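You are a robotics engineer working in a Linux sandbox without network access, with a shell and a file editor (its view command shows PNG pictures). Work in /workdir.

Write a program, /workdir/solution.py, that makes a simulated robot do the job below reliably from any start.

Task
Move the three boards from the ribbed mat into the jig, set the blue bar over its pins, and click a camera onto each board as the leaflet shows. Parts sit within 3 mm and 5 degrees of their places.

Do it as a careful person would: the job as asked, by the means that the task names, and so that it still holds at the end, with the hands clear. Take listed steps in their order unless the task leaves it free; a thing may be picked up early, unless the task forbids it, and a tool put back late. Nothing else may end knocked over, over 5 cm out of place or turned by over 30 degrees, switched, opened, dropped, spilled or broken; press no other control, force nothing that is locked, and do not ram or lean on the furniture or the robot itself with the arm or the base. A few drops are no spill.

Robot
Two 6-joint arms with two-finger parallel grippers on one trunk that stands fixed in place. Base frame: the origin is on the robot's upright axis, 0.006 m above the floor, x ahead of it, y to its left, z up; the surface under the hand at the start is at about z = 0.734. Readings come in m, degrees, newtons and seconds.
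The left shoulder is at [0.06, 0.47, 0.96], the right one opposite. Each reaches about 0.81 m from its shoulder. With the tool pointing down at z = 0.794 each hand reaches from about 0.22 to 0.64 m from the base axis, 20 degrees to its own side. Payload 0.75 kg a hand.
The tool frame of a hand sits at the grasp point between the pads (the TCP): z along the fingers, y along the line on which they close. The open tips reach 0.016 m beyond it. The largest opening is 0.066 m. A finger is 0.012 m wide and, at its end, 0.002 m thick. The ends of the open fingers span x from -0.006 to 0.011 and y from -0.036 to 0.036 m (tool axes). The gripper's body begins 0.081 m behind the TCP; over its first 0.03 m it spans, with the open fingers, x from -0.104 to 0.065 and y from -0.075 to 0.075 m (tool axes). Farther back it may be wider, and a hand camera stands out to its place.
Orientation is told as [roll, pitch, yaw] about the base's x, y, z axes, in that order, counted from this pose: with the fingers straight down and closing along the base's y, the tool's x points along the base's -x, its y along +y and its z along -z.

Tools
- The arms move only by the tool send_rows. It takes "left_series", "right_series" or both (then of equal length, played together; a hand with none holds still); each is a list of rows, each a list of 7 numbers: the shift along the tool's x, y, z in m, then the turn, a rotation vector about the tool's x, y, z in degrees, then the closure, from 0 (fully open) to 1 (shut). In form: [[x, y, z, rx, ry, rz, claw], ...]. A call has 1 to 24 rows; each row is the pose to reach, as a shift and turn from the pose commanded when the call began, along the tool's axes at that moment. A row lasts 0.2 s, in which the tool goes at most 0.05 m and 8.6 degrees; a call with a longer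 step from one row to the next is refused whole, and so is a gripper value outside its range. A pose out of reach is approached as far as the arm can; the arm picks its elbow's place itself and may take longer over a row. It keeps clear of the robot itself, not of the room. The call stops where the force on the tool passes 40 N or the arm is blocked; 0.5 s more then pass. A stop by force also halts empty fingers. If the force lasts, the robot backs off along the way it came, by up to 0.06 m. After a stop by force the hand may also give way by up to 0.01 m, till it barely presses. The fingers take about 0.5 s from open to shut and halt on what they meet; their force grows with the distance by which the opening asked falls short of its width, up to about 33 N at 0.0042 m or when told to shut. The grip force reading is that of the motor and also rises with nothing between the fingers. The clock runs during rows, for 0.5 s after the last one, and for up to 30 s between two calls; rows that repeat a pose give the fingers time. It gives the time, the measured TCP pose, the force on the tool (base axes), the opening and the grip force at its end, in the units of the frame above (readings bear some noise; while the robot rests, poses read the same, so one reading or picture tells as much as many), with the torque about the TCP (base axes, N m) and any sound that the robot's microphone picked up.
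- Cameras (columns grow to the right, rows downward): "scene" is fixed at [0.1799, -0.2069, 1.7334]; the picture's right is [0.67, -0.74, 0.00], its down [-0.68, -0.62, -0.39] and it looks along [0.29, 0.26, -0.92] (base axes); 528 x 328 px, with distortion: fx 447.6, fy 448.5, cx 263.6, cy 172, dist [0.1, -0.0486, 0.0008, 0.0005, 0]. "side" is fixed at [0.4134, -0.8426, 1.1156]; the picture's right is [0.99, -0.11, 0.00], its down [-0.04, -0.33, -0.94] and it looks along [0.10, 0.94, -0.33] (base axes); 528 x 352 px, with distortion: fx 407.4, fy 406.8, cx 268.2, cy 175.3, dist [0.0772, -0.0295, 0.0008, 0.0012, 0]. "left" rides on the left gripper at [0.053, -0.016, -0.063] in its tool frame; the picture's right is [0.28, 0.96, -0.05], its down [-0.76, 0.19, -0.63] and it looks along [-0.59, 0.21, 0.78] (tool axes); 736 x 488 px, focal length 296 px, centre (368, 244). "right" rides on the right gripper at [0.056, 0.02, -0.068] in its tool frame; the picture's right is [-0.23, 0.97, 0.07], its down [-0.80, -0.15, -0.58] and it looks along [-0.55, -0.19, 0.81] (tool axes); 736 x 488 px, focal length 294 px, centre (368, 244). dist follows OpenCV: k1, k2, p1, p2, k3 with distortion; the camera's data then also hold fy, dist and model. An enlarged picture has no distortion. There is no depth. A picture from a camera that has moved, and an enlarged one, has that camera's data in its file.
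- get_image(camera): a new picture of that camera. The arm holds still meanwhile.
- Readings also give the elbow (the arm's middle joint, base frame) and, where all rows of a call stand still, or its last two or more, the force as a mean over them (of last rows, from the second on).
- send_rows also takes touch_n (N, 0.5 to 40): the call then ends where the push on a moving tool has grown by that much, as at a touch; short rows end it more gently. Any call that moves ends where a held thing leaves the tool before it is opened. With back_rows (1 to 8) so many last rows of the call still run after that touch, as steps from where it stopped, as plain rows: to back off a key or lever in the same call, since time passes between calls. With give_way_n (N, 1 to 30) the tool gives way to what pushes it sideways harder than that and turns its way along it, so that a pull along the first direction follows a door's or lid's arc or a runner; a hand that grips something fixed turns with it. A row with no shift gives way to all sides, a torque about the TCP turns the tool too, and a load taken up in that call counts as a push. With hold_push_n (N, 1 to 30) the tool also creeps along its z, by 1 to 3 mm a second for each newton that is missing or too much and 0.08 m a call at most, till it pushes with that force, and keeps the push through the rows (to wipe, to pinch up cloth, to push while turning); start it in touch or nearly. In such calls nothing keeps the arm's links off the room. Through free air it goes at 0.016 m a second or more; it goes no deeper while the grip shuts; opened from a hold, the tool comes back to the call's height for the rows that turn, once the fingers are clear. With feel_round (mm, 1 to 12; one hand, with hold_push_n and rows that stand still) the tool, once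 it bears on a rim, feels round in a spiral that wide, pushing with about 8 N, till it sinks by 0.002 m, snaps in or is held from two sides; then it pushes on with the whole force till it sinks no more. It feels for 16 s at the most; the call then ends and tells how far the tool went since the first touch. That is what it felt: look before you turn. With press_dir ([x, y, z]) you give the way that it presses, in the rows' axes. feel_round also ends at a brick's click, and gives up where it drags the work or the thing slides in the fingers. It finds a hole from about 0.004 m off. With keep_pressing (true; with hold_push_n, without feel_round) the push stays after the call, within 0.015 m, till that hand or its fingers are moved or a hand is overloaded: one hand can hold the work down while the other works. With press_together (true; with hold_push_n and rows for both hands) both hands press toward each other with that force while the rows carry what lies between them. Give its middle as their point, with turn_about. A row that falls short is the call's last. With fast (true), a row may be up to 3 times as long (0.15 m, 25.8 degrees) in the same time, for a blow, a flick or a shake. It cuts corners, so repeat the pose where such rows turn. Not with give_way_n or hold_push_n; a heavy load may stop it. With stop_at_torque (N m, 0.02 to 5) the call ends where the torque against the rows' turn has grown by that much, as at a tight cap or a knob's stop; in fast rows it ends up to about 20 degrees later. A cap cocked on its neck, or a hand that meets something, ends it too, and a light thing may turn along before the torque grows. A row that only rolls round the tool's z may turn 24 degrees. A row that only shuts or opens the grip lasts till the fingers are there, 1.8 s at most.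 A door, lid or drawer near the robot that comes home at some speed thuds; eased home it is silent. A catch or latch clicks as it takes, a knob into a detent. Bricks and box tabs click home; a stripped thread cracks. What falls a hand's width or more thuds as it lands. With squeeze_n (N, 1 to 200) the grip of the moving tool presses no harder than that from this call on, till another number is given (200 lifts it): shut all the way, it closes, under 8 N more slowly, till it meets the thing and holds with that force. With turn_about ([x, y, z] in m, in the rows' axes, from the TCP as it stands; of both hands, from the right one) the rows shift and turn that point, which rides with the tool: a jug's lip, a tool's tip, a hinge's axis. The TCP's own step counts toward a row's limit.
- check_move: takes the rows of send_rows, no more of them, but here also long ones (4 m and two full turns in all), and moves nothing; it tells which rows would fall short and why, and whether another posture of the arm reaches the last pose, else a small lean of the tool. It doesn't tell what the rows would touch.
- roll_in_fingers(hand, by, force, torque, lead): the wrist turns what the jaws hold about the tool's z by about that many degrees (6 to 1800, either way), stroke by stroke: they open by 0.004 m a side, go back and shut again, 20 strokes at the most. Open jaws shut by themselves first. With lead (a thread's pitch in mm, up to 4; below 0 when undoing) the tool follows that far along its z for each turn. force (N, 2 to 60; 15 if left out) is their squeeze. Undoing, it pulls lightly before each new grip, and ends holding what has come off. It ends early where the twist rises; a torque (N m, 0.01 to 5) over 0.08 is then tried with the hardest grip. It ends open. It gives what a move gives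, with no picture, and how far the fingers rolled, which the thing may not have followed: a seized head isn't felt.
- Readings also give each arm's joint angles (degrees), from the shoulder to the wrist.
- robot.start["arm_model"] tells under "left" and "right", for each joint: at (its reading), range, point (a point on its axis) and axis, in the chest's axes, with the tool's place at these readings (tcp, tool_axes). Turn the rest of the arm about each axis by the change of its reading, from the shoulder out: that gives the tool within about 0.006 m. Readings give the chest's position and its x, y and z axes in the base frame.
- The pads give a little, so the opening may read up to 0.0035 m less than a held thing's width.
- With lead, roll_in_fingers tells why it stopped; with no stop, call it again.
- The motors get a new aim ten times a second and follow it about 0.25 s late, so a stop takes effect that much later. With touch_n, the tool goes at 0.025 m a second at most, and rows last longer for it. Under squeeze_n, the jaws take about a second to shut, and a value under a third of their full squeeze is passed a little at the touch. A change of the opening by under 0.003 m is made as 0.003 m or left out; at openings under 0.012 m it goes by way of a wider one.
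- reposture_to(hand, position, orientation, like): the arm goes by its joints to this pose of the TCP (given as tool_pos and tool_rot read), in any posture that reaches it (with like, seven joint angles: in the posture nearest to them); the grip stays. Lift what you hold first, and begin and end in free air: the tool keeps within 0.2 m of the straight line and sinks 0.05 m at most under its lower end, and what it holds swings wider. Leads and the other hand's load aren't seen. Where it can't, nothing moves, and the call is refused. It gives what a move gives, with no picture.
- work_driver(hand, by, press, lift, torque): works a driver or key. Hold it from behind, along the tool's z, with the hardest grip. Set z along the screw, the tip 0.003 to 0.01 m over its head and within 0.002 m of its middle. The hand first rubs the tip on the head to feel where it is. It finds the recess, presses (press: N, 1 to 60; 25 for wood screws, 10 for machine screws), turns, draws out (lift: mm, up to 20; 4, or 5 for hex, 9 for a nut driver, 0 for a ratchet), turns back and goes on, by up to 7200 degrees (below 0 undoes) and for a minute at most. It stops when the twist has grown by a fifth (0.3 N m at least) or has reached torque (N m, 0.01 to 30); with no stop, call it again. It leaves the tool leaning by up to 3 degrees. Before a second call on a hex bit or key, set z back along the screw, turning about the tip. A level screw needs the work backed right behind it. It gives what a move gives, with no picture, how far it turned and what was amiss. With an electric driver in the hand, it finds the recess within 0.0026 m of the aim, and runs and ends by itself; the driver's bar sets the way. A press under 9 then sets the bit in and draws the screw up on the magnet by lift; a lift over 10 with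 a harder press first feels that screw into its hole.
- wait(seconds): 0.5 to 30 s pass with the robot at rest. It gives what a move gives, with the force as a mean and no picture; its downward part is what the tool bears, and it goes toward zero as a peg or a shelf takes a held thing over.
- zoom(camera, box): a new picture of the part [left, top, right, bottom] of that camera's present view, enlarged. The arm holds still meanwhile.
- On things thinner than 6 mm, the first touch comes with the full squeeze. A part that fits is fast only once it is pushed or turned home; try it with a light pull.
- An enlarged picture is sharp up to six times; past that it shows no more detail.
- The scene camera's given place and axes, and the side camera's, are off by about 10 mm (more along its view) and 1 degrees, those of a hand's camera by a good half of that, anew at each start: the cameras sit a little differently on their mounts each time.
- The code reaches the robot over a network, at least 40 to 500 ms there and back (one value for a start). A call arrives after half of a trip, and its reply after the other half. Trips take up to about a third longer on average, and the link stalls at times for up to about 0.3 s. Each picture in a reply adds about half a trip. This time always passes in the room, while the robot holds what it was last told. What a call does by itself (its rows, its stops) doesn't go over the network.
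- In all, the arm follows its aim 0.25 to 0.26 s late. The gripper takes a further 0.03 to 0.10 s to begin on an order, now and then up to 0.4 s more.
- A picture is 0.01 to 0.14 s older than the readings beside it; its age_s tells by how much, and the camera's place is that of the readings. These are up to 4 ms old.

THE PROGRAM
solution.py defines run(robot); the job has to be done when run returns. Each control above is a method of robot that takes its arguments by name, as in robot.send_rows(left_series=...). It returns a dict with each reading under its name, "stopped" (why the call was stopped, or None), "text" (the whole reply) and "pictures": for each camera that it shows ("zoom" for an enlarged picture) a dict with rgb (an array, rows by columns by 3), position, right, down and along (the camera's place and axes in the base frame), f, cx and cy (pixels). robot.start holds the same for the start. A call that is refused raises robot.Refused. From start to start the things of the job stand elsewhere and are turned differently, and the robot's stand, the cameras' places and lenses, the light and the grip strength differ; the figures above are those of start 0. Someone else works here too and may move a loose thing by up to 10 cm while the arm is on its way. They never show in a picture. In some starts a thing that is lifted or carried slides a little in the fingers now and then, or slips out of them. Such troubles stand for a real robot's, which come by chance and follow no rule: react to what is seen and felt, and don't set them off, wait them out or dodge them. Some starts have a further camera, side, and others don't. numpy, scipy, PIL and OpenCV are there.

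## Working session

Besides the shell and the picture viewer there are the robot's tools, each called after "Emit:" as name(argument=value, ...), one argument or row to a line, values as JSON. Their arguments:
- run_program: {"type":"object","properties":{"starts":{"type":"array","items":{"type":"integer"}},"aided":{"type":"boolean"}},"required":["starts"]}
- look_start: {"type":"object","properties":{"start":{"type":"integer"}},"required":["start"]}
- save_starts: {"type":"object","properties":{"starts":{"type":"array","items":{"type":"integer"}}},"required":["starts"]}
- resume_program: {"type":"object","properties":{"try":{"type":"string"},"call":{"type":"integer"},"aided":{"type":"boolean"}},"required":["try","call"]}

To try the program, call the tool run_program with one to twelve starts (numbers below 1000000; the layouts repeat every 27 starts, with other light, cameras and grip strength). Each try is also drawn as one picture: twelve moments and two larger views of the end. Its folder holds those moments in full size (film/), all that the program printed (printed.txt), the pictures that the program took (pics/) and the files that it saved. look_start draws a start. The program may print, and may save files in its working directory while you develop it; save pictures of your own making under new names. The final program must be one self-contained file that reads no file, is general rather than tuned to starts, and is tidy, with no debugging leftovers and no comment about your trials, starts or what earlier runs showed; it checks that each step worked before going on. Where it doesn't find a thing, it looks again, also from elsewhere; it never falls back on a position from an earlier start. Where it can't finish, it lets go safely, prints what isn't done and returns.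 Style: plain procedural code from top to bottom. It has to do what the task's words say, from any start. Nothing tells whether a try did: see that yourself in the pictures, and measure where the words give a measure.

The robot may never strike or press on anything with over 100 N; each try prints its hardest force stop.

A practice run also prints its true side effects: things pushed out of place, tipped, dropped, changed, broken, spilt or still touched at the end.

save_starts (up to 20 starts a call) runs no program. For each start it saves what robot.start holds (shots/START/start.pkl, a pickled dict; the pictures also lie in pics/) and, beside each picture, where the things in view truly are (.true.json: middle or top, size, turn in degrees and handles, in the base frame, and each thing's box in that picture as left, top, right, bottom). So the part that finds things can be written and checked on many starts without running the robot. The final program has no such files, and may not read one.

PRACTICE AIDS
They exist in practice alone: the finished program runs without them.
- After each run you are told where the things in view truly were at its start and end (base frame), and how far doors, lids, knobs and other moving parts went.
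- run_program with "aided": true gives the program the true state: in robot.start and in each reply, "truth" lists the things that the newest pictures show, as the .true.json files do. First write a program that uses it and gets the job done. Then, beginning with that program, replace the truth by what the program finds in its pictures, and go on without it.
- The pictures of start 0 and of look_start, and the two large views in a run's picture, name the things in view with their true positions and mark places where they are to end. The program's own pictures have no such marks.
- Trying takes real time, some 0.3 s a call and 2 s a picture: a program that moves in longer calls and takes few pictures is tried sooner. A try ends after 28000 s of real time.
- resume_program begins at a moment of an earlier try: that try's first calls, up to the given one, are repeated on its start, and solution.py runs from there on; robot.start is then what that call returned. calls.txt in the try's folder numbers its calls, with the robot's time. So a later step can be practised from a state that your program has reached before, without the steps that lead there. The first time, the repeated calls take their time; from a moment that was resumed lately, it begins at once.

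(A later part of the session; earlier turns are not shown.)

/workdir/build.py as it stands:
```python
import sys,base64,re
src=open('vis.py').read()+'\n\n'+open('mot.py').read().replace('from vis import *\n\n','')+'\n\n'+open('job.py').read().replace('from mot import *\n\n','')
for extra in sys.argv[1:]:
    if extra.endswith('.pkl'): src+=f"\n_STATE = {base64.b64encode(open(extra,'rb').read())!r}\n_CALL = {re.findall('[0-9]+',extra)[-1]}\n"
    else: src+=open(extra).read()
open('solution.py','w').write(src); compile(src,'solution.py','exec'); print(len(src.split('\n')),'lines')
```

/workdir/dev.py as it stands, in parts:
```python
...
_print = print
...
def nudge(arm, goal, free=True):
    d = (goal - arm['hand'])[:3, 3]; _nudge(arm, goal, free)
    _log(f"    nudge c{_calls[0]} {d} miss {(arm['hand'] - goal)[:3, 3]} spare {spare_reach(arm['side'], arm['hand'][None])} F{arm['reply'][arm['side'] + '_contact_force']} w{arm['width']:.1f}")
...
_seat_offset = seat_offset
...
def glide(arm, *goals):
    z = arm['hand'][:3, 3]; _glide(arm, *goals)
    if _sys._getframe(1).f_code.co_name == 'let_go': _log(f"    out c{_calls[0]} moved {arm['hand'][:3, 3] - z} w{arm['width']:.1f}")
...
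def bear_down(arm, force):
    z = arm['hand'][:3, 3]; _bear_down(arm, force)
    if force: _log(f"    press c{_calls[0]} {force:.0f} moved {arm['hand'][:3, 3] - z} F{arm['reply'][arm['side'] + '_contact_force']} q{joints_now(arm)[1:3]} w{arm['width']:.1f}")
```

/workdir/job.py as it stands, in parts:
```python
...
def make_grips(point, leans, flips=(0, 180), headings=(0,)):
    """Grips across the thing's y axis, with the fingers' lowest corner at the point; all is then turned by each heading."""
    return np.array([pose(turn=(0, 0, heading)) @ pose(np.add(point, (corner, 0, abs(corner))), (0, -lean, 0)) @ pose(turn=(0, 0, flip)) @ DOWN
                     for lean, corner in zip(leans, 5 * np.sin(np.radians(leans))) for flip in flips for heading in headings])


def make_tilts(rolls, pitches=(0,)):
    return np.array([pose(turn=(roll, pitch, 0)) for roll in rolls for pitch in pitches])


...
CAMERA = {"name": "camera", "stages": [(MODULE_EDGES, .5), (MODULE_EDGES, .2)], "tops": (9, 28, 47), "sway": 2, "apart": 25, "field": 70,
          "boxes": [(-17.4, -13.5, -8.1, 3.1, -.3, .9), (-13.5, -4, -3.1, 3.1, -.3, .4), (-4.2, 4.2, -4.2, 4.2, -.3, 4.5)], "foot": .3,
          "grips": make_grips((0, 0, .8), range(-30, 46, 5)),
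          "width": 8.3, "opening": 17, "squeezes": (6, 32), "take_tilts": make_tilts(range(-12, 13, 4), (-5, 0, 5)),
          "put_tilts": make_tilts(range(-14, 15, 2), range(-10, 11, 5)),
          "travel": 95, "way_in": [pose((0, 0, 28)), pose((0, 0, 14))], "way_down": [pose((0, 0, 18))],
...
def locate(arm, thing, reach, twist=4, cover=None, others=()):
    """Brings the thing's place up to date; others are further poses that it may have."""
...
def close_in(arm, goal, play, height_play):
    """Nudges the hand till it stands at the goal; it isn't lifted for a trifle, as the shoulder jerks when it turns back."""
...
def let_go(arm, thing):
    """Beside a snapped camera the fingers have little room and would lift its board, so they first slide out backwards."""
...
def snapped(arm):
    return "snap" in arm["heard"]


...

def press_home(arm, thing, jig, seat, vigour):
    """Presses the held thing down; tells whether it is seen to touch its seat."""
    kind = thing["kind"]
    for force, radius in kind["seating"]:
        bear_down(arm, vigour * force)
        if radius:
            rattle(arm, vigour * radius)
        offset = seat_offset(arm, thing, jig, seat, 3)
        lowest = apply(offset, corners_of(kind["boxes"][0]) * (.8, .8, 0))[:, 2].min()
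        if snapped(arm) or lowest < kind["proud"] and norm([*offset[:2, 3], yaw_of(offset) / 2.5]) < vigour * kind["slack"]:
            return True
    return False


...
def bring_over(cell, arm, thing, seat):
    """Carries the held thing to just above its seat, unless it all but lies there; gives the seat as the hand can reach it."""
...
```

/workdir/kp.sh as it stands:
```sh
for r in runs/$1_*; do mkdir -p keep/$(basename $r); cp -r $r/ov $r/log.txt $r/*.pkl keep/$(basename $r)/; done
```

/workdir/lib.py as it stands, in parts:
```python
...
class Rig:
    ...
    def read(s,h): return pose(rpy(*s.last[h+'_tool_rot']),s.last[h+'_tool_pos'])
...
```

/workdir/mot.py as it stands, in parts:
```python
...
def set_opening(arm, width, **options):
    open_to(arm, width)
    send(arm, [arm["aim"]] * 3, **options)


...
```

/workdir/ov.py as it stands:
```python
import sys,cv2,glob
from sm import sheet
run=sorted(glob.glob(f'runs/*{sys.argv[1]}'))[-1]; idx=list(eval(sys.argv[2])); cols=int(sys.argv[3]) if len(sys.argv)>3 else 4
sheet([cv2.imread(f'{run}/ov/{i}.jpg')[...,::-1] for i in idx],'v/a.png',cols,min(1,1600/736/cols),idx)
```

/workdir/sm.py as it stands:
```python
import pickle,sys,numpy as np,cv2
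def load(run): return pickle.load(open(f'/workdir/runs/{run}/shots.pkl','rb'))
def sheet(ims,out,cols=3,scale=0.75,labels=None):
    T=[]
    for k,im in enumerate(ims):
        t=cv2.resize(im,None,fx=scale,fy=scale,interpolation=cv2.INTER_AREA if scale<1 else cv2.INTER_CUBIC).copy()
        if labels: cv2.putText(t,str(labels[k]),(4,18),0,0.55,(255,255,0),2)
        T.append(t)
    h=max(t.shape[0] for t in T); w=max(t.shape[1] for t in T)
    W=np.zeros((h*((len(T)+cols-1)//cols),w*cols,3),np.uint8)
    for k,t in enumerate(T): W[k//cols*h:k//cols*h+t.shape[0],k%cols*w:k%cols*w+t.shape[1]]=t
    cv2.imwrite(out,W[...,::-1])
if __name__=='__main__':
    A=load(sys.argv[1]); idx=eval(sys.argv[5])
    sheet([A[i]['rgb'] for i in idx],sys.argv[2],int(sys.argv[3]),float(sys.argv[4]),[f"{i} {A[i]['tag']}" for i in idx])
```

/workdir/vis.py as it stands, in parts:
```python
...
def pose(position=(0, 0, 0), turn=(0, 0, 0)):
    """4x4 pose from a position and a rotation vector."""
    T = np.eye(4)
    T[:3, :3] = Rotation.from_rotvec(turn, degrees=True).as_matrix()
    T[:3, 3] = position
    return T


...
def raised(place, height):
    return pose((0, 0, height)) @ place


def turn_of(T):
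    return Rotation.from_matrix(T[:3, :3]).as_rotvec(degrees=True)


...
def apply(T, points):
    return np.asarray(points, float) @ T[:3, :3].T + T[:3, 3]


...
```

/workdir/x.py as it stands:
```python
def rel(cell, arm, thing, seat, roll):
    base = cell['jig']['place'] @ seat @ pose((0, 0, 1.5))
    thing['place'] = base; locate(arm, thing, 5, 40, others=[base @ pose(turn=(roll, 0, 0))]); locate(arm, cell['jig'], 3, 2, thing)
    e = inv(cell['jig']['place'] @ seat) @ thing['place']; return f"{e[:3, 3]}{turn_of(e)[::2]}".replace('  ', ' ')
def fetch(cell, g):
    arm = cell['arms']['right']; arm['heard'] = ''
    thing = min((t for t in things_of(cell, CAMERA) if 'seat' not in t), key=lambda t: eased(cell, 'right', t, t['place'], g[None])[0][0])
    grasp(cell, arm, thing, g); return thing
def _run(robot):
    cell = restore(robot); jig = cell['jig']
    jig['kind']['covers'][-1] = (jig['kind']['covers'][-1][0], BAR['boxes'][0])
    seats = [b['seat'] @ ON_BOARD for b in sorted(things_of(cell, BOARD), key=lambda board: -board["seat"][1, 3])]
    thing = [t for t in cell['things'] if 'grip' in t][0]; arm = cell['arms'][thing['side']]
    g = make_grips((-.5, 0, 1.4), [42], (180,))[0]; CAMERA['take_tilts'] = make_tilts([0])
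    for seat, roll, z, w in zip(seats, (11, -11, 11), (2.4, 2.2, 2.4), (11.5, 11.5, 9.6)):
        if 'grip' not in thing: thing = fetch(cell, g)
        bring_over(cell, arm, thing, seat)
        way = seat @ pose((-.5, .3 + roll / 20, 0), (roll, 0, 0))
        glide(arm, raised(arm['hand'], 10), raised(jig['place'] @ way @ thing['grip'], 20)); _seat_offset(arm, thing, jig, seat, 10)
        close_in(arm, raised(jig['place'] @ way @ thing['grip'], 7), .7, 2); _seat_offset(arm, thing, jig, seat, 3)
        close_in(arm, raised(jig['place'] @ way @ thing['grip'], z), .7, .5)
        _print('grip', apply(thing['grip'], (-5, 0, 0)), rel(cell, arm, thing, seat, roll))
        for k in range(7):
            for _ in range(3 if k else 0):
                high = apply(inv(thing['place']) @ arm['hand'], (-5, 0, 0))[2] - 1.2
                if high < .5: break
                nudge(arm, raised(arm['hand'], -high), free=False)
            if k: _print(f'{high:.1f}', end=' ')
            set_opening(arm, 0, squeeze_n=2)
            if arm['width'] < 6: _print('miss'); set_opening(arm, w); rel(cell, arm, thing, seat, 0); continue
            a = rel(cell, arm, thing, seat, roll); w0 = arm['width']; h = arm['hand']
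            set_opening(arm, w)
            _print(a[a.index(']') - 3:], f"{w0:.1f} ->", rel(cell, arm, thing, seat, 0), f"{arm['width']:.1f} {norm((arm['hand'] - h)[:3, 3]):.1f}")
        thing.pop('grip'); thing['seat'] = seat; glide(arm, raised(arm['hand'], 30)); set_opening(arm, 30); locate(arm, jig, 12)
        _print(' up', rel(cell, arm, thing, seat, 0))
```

Emit:
resume_program(
  try="035_start12",
  call=299,
)

```text
start 12: the program ran to its end; ended at 677 s after 49 calls; force stops 0; side effects: cam module d is still touched; picture: runs/049_start12/film.png
truly, at the start (base frame, m): terminal board middle [0.528, 0.283, 0.763], turned 75.0 degrees; terminal board middle [0.546, 0.175, 0.763], turned 81.0 degrees; terminal board middle [0.539, 0.096, 0.763], turned 82.0 degrees; hold-down bar middle [0.348, 0.104, 0.752], turned 75.0 degrees; scanner camera module middle [0.522, -0.377, 0.761], turned -121.0 degrees; scanner camera module middle [0.496, -0.42, 0.761], turned -110.0 degrees; scanner camera module middle [0.57, -0.408, 0.761], turned -134.0 degrees; scanner camera module middle [0.543, -0.446, 0.761], turned -118.0 degrees; third receipt printer middle [0.444, 0.11, 0.768], turned to -12.9 degrees (shut 0.0, open 40.0); second receipt printer middle [0.452, 0.191, 0.768], turned to -12.9 degrees (shut 0.0, open 40.0); module rest middle [0.534, -0.412, 0.751], turned -124.0 degrees; first receipt printer middle [0.435, 0.309, 0.768], turned to -12.9 degrees (shut 0.0, open 40.0); ribbed foam mat middle [0.568, 0.179, 0.751], turned -84.0 degrees; camera leaflet middle [0.765, -0.224, 0.877], turned -98.0 degrees; carton of sim holders middle [0.728, -0.54, 0.881], turned -109.0 degrees
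truly, at the end (base frame, m): terminal board middle [0.519, -0.061, 0.767], turned -98.0 degrees; terminal board middle [0.506, -0.153, 0.767], turned -98.0 degrees; terminal board middle [0.494, -0.244, 0.767], turned -98.0 degrees; hold-down bar middle [0.458, -0.147, 0.777], turned 82.0 degrees; scanner camera module middle [0.522, -0.377, 0.761], turned -121.0 degrees; scanner camera module middle [0.496, -0.42, 0.761], turned -110.0 degrees; scanner camera module middle [0.57, -0.408, 0.761], turned -134.0 degrees; scanner camera module middle [0.559, -0.073, 0.773], turned -32.0 degrees; first receipt printer middle [0.612, -0.076, 0.78], turned to -0.0 degrees (shut 0.0, open 40.0); second receipt printer middle [0.599, -0.168, 0.78], turned to -0.0 degrees (shut 0.0, open 40.0); third receipt printer middle [0.588, -0.257, 0.78], turned to -0.0 degrees (shut 0.0, open 40.0); camera leaflet middle [0.765, -0.224, 0.877], turned -98.0 degrees; ribbed foam mat middle [0.569, 0.178, 0.751], turned -84.0 degrees; carton of card readers middle [0.824, 0.135, 0.826], turned -102.0 degrees; carton of shield cans middle [0.824, 0.139, 0.771], turned -97.0 degrees; module rest middle [0.534, -0.412, 0.751], turned -124.0 degrees
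truly, parts that move: third receipt printer turns from 0 (shut) to 40 (open) degrees: -12.9 at the start, -12.9 to -0 on the way, -0 at the end; second receipt printer turns from 0 (shut) to 40 (open) degrees: -12.9 at the start, -12.9 to -0 on the way, -0 at the end; first receipt printer turns from 0 (shut) to 40 (open) degrees: -12.9 at the start, -12.9 to -0 on the way, -0 at the end
grip [-2.2  0.1  1.8] [-0.5 0.2 2.4][11.1 -0. ]
2.4][11. -0.] 8.0 -> [-0.6 -0.6 1.3][0. 3.3] 11.5 0.5
1.0 2.4][ 8.3 -2. ] 8.0 -> [ 0.3 -0.5 1.3][-0.1 -0.8] 11.2 1.0
2.3 miss
, 3, 2, thing)
                           ~~~~~~^^^^^^^^^^^^^^^^^^^^^^^^^^^^^^^^^^^^^^^^^^^^^^^^^^^^^^^^^^^^
  File "solution.py", line 766, in locate
    raise Mishap(f"the {thing['kind']['name']} was not seen where it was expected")
<run_path>.Mishap: the camera was not seen where it was expected

real 82 cpu 9
```

```bash
cd /workdir && python - <<'EOF'
s=open('x.py').read(); a=s.index("    g = make_grips((-.5")
s=s[:a].replace('{turn_of(e)[::2]}','{turn_of(e)}')+'''    g = make_grips((0, 0, 1.2), [45], (180,))[0]; CAMERA['take_tilts'] = make_tilts([0])
    for seat, turn in zip(seats, ((6, -9, 2.5), (7.5, -7, 2.5), (-6.5, -7, -2.5))):
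        if 'grip' not in thing: thing = fetch(cell, g)
        bring_over(cell, arm, thing, seat); _print('grip', apply(thing['grip'], (-5, 0, 0)))
        way = seat @ pose((0, 0, 0), turn)
        glide(arm, raised(arm['hand'], 10), raised(jig['place'] @ way @ thing['grip'], 20)); _seat_offset(arm, thing, jig, seat, 10)
        close_in(arm, raised(jig['place'] @ way @ thing['grip'], 8), .7, 2); _seat_offset(arm, thing, jig, seat, 3)
        nudge(arm, raised(jig['place'] @ way @ thing['grip'], -.5), free=False)
        for force in (2, 8, 13, 18, 24):
            bear_down(arm, force)
            _print(force, rel(cell, arm, thing, seat, turn[0]), f"z{(inv(jig['place'] @ seat) @ arm['hand'])[2, 3]:.1f} F{arm['reply']['right_contact_force'][2]}", snapped(arm))
            if snapped(arm): break
        let_go(arm, thing); thing['seat'] = seat; set_opening(arm, 66); locate(arm, jig, 12)
        _print(' ->', rel(cell, arm, thing, seat, 0))
'''
open('x.py','w').write(s)
EOF
python build.py dev.py keep/035_start12/state299.pkl x.py; cat feas3.py
```

```text
1306 lines
from dry import *
for i in range(27):
    cell=make(i); jig=cell['jig']
    for k,s in enumerate(IN_SLOT):
        seat=jig['place']@s@ON_BOARD; out=[]
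        for lean in (40,45,50):
            g=make_grips(0,.8,[lean],(180,))[0]; best=(99,'')
            for side in SHOULDERS:
                rolls=np.array(sorted(range(-30,31),key=abs)); H=np.array([seat@pose((0,0,6),(r,0,0))@g for r in rolls])
                ok=spare_reach(side,H)>3
                if ok.any(): best=min(best,(abs(rolls[ok][0]),side[0]))
            out.append(best)
        if out[0][0]>2: print(i,k+1,seat[:2,3],round(cell['bench']),round(yaw_of(seat)),[(int(a),b) for a,b in out])
```

Emit:
resume_program(
  try="035_start12",
  call=299,
)

```text
start 12: the program ran to its end; ended at 611 s after 6 calls; force stops 0; side effects: none; picture: runs/050_start12/film.png
truly, at the start (base frame, m): terminal board middle [0.528, 0.283, 0.763], turned 75.0 degrees; terminal board middle [0.546, 0.175, 0.763], turned 81.0 degrees; terminal board middle [0.539, 0.096, 0.763], turned 82.0 degrees; hold-down bar middle [0.348, 0.104, 0.752], turned 75.0 degrees; scanner camera module middle [0.522, -0.377, 0.761], turned -121.0 degrees; scanner camera module middle [0.496, -0.42, 0.761], turned -110.0 degrees; scanner camera module middle [0.57, -0.408, 0.761], turned -134.0 degrees; scanner camera module middle [0.543, -0.446, 0.761], turned -118.0 degrees; third receipt printer middle [0.444, 0.11, 0.768], turned to -12.9 degrees (shut 0.0, open 40.0); second receipt printer middle [0.452, 0.191, 0.768], turned to -12.9 degrees (shut 0.0, open 40.0); module rest middle [0.534, -0.412, 0.751], turned -124.0 degrees; first receipt printer middle [0.435, 0.309, 0.768], turned to -12.9 degrees (shut 0.0, open 40.0); ribbed foam mat middle [0.568, 0.179, 0.751], turned -84.0 degrees; camera leaflet middle [0.765, -0.224, 0.877], turned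 -98.0 degrees; carton of sim holders middle [0.728, -0.54, 0.881], turned -109.0 degrees
truly, at the end (base frame, m): terminal board middle [0.519, -0.062, 0.767], turned -98.0 degrees; terminal board middle [0.506, -0.153, 0.767], turned -98.0 degrees; terminal board middle [0.494, -0.244, 0.767], turned -98.0 degrees; hold-down bar middle [0.458, -0.147, 0.777], turned 82.0 degrees; scanner camera module middle [0.522, -0.377, 0.761], turned -121.0 degrees; scanner camera module middle [0.496, -0.42, 0.761], turned -110.0 degrees; scanner camera module middle [0.57, -0.408, 0.761], turned -134.0 degrees; scanner camera module middle [0.553, -0.074, 0.771], turned -97.0 degrees; first receipt printer middle [0.612, -0.076, 0.78], turned to -0.0 degrees (shut 0.0, open 40.0); second receipt printer middle [0.599, -0.168, 0.78], turned to -0.0 degrees (shut 0.0, open 40.0); third receipt printer middle [0.588, -0.257, 0.78], turned to -0.0 degrees (shut 0.0, open 40.0); camera leaflet middle [0.765, -0.224, 0.877], turned -98.0 degrees; ribbed foam mat middle [0.569, 0.178, 0.751], turned -84.0 degrees; carton of card readers middle [0.824, 0.135, 0.826], turned -102.0 degrees; carton of shield cans middle [0.824, 0.139, 0.771], turned -97.0 degrees; module rest middle [0.534, -0.412, 0.751], turned -124.0 degrees
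truly, parts that move: third receipt printer turns from 0 (shut) to 40 (open) degrees: -12.9 at the start, -12.9 to -0 on the way, -0 at the end; second receipt printer turns from 0 (shut) to 40 (open) degrees: -12.9 at the start, -12.9 to -0 on the way, -0 at the end; first receipt printer turns from 0 (shut) to 40 (open) degrees: -12.9 at the start, -12.9 to -0 on the way, -0 at the end
^^^^^^^^^^^^^^^^^^^^^^^^^^^
  File "solution.py", line 382, in send
    raise Mishap(f"the {arm['side']} arm was stopped: {arm['reply']['stopped']}")
<run_path>.Mishap: the right arm was stopped: stopped in row 4 (right hand): the held thing left the tool; the commanded pose is now the measured one

real 12 cpu 2
```

Emit:
resume_program(
  try="035_start12",
  call=299,
)

```text
start 12: the program ran to its end; ended at 819 s after 146 calls; force stops 0; side effects: none; picture: runs/051_start12/film.png
truly, at the start (base frame, m): terminal board middle [0.528, 0.283, 0.763], turned 75.0 degrees; terminal board middle [0.546, 0.175, 0.763], turned 81.0 degrees; terminal board middle [0.539, 0.096, 0.763], turned 82.0 degrees; hold-down bar middle [0.348, 0.104, 0.752], turned 75.0 degrees; scanner camera module middle [0.522, -0.377, 0.761], turned -121.0 degrees; scanner camera module middle [0.496, -0.42, 0.761], turned -110.0 degrees; scanner camera module middle [0.57, -0.408, 0.761], turned -134.0 degrees; scanner camera module middle [0.543, -0.446, 0.761], turned -118.0 degrees; third receipt printer middle [0.444, 0.11, 0.768], turned to -12.9 degrees (shut 0.0, open 40.0); second receipt printer middle [0.452, 0.191, 0.768], turned to -12.9 degrees (shut 0.0, open 40.0); module rest middle [0.534, -0.412, 0.751], turned -124.0 degrees; first receipt printer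 middle [0.435, 0.309, 0.768], turned to -12.9 degrees (shut 0.0, open 40.0); ribbed foam mat middle [0.568, 0.179, 0.751], turned -84.0 degrees; camera leaflet middle [0.765, -0.224, 0.877], turned -98.0 degrees; carton of sim holders middle [0.728, -0.54, 0.881], turned -109.0 degrees
truly, at the end (base frame, m): terminal board middle [0.519, -0.062, 0.767], turned -98.0 degrees; terminal board middle [0.507, -0.153, 0.767], turned -98.0 degrees; terminal board middle [0.5, -0.242, 0.772], turned -95.0 degrees; hold-down bar middle [0.458, -0.147, 0.778], turned 82.0 degrees; scanner camera module middle [0.537, -0.253, 0.781], turned -101.0 degrees; scanner camera module middle [0.546, -0.166, 0.773], turned -85.0 degrees; scanner camera module middle [0.57, -0.408, 0.761], turned -134.0 degrees; scanner camera module middle [0.557, -0.075, 0.772], turned -95.0 degrees; third receipt printer middle [0.595, -0.253, 0.783], turned to -16.4 degrees (shut 0.0, open 40.0); second receipt printer middle [0.6, -0.168, 0.78], turned to -0.0 degrees (shut 0.0, open 40.0); module rest middle [0.534, -0.412, 0.751], turned -124.0 degrees; first receipt printer middle [0.612, -0.076, 0.78], turned to -0.0 degrees (shut 0.0, open 40.0); camera leaflet middle [0.765, -0.224, 0.877], turned -98.0 degrees; carton of coin cells middle [0.728, -0.532, 0.771], turned -99.0 degrees; carton of aerial films middle [0.728, -0.536, 0.826], turned -104.0 degrees; carton of sim holders middle [0.728, -0.54, 0.881], turned -109.0 degrees
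truly, parts that move: third receipt printer turns from 0 (shut) to 40 (open) degrees: -12.9 at the start, -57.9 to -0 on the way, -16.4 at the end; second receipt printer turns from 0 (shut) to 40 (open) degrees: -12.9 at the start, -12.9 to -0 on the way, -0 at the end; first receipt printer turns from 0 (shut) to 40 (open) degrees: -12.9 at the start, -12.9 to -0 on the way, -0 at the end
grip [-2.2  0.1  0.9]
2 [0.5 1.2 0.9][ 5.9 -1.3 3.8] z7.1 F2.9 False
8 [-0.3 -0.5 0.5][ 2. -0.5 1.9] z4.4 F9.4 True
 -> [-0.3 -0.2 0.2][ 0.1 -0.5 2.7]
grip [-0.7  0.   0.4]
2 [0.5 1.1 2.6][ 7.7 -0.3 3.5] z7.3 F5.1 False
8 [-0.3 0.9 0.6][7.2 0.5 3.4] z5.0 F9.8 False
13 [-0.4 1.  0.4][7.2 1.1 3.6] z4.8 F17.1 False
18 [-0.3 1.  0.4][6.8 0.8 3.6] z4.5 F24.5 False
24 [-0.2 1.1 0.3][6.8 1.1 3.7] z4.3 F34.9 False
 -> [-0.1 1.  1.6][-0.2 -0.1 13. ]
grip [-0.1  0.   3.3]
2 [-0.2 -0.1 0.7][-0.3 1.4 -3.8] z7.6 F3.7 False
8 [-0.5 -0.  1.2][-0.8 0.4 -0.8] z4.6 F12.0 False
13 [-0.5 -0.1 1. ][-1.  0.5 -0.7] z4.4 F20.0 False
18 [-0.4 -0.  0.9][-0.7 0.7 -0.8] z4.2 F27.4 False
24 [-0.2 0.  0.9][-0.2 0.8 -0.5] z4.1 F38.8 False
; locate(arm, jig, 12)
                                                                    ~~~~~~^^^^^^^^^^^^^^
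  File "solution.py", line 766, in locate
    raise Mishap(f"the {thing['kind']['name']} was not seen where it was expected")
<run_path>.Mishap: the jig was not seen where it was expected

real 225 cpu 29
```

```bash
cd /workdir && sh kp.sh 051; grep "camera \(rel\|check_hold\|grasp\)" keep/051_start12/log.txt | tail -12 | cut -c1-90; python ov.py 051_start12 "$(grep 'camera \(rel\|check_hold\|grasp\)' keep/051_start12/log.txt | tail -12 | sed 's/ *#\([0-9]*\).*/\1/' | sed -n '1p;2p;3p;8p;9p;12p' | tr '\n' ',')" 3
```

```text
  #51 c403 camera grasp r3 q0.95 d[ 0.5 -0.1  0.2] [ 0.1 -0.2  0.1]
  #52 c406 camera check_hold r5 q0.85 d[0.  0.9 0.7] [ 0.3 -0.2  0.2]
  #53 c409 camera check_hold r5 q0.71 d[ 0.  -0.   0.1] [-0.2 -0.3 -0.1]
  #55 c413 camera check_hold r5 q0.89 d[ 0.  0. -2.] [ 0.2 -1.   0. ]
  #57 c416 camera check_hold r5 q0.88 d[ 0.  0. -0.] [ 0.  -0.2 -0. ]
  #59 c419 camera check_hold r5 q0.84 d[-0.   0.   0.1] [ 0.3 -0.1  0.1]
  #61 c423 camera check_hold r5 q0.84 d[-0.  0.  0.] [ 0.1 -0.   0. ]
  #63 c427 camera rel r5 q0.83 d[ 0.1  0.1 -0.5] [-0.3  1.3 -3.9]
  #65 c430 camera rel r5 q0.84 d[-0.4 -0.1 -0.2] [-0.8  0.3 -0.7]
  #67 c433 camera rel r5 q0.84 d[-0.2 -0.1 -0.4] [-1.   0.5 -0.7]
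  #69 c436 camera rel r5 q0.84 d[-0.2 -0.2 -1. ] [-0.7  0.6 -0.9]
  #71 c439 camera rel r5 q0.84 d[ 0.1  0.  -0.8] [-0.3  0.8 -0.6]
```

View /workdir/v/a.png

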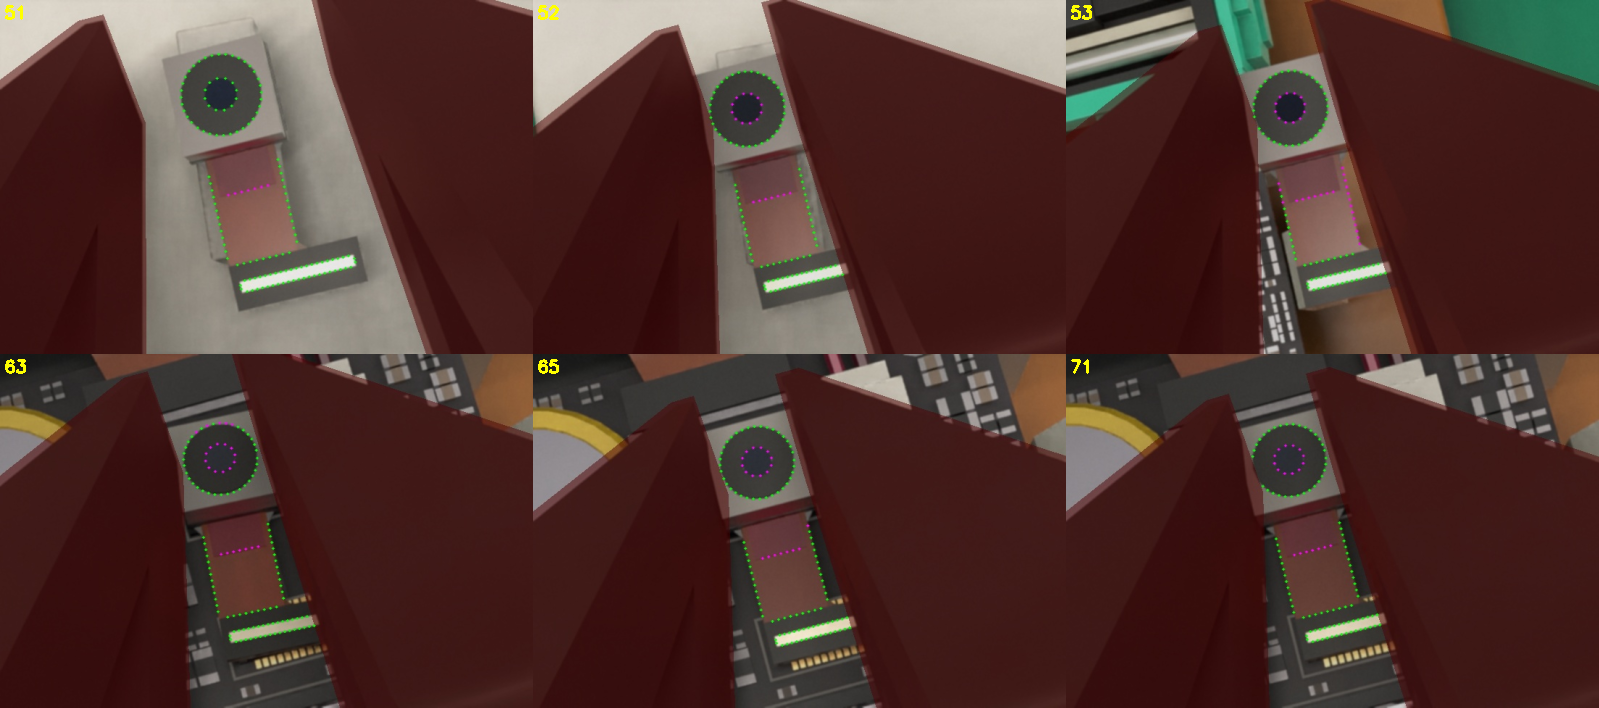

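```bash
cd /workdir; for f in keep/039*/log.txt keep/038*/log.txt; do echo $f; grep "^check camera\|heard: snap\|^press_home camera\|^Free\|^Up\|^Tamp" $f | cut -c1-70 | sed 's/  */ /g' | tr '\n' ';' | sed 's/camera //g; s/press_home/P/g; s/heard: //g; s/None//g'; echo; done
```

```text
keep/039_start0/log.txt
P [-0.2 0.4 1.4] [ 3.7 -1.6 0.5]; !! 369 ['snap'] ;check [-0.2 -0.2 0.2] [ 0.5 -0.2 0.8];P [-0.5 0.1 1.4] [0.9 0.5 0.1]; !! 438 ['snap'] ;check [ 0. -0.3 0.4] [-0.5 -0.3 0.2];P [0.5 0.5 1.8] [-0.2 -0.8 0.3]; !! 509 ['snap'] ;check [0.1 0.1 0.2] [-0.2 0.3 0.5];
keep/039_start1/log.txt
P [0.3 0.1 2. ] [-4.3 -5.5 -0.3];check [ 2. -1.3 1.7] [ 0.1 -0.4 -3.5];P [ 0.4 -0.1 1.2] [-4.6 0.1 0.3]; !! 409 ['snap'] ;check [0. 0.2 0.1] [-0.1 0. 0.4];P [ 0.5 -0.3 1.1] [ 1.1 0.1 -0.1]; !! 522 ['snap'] ;check [0. 0.1 0. ] [-0.3 -0.1 0.5];P [-0.5 -0.6 1.6] [-0.4 0.2 -0.1]; !! 571 ['snap'] ;check [0.1 0. 0.2] [-0.3 -0.1 -0.1];
keep/039_start15/log.txt
P [ 0.5 -0.8 1.1] [-0.2 -1.1 -0.4]; !! 300 ['snap'] ;check [-0.1 0.1 0.2] [ 0. -0.1 -0.1];P [0.2 1.1 3. ] [13.3 -5.5 0.1];check [-0.5 0.7 0.8] [0. 0.6 4.7];
keep/039_start2/log.txt

keep/039_start24/log.txt

keep/039_start4/log.txt

keep/039_start5/log.txt
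 !! 311 ['snap'] ;P [-0.2 0.1 -0.5] [-0.2 0.3 -0.2];check [-0.2 -0. -0.6] [-0.1 0.4 -0.4];P [0.4 0.1 0.8] [-4.5 -0.3 -0.2]; !! 394 ['snap'] ;check [-0. -0.1 0. ] [ 0.4 -0.2 -0.9];P [1.8 0.3 1.6] [ 0.1 -5. 0.2];P [ 0.1 -0.6 1.6] [-0.1 -4.2 -0.2]; !! 460 ['snap'] ;check [ 0. -0.5 1. ] [-0.5 -0.9 -0.4];
keep/039_start7/log.txt
P [0.5 0.5 1.7] [ 0.4 -0.4 0.1]; !! 409 ['snap'] ;check [ 0.2 0.4 -0.8] [-0.3 0.8 0.5];P [-0.5 -0.2 1. ] [-0.1 0.1 -0.1]; !! 452 ['snap'] ;check [-0.2 -0.1 -0.5] [ 0.4 0.4 -0.1];P [-0.1 0.1 0.2] [ 0.2 -0.3 -0.4]; !! 493 ['snap'] ;check [ 0. -0.2 -0.2] [ 0. 0.4 -0.1];
keep/038*/log.txt
grep: keep/038*/log.txt: No such file or directory
```

```bash
cd /workdir && wc -l vis.py mot.py job.py dev.py
```

```text
  296 vis.py
  216 mot.py
  651 job.py
  111 dev.py
 1274 total
```

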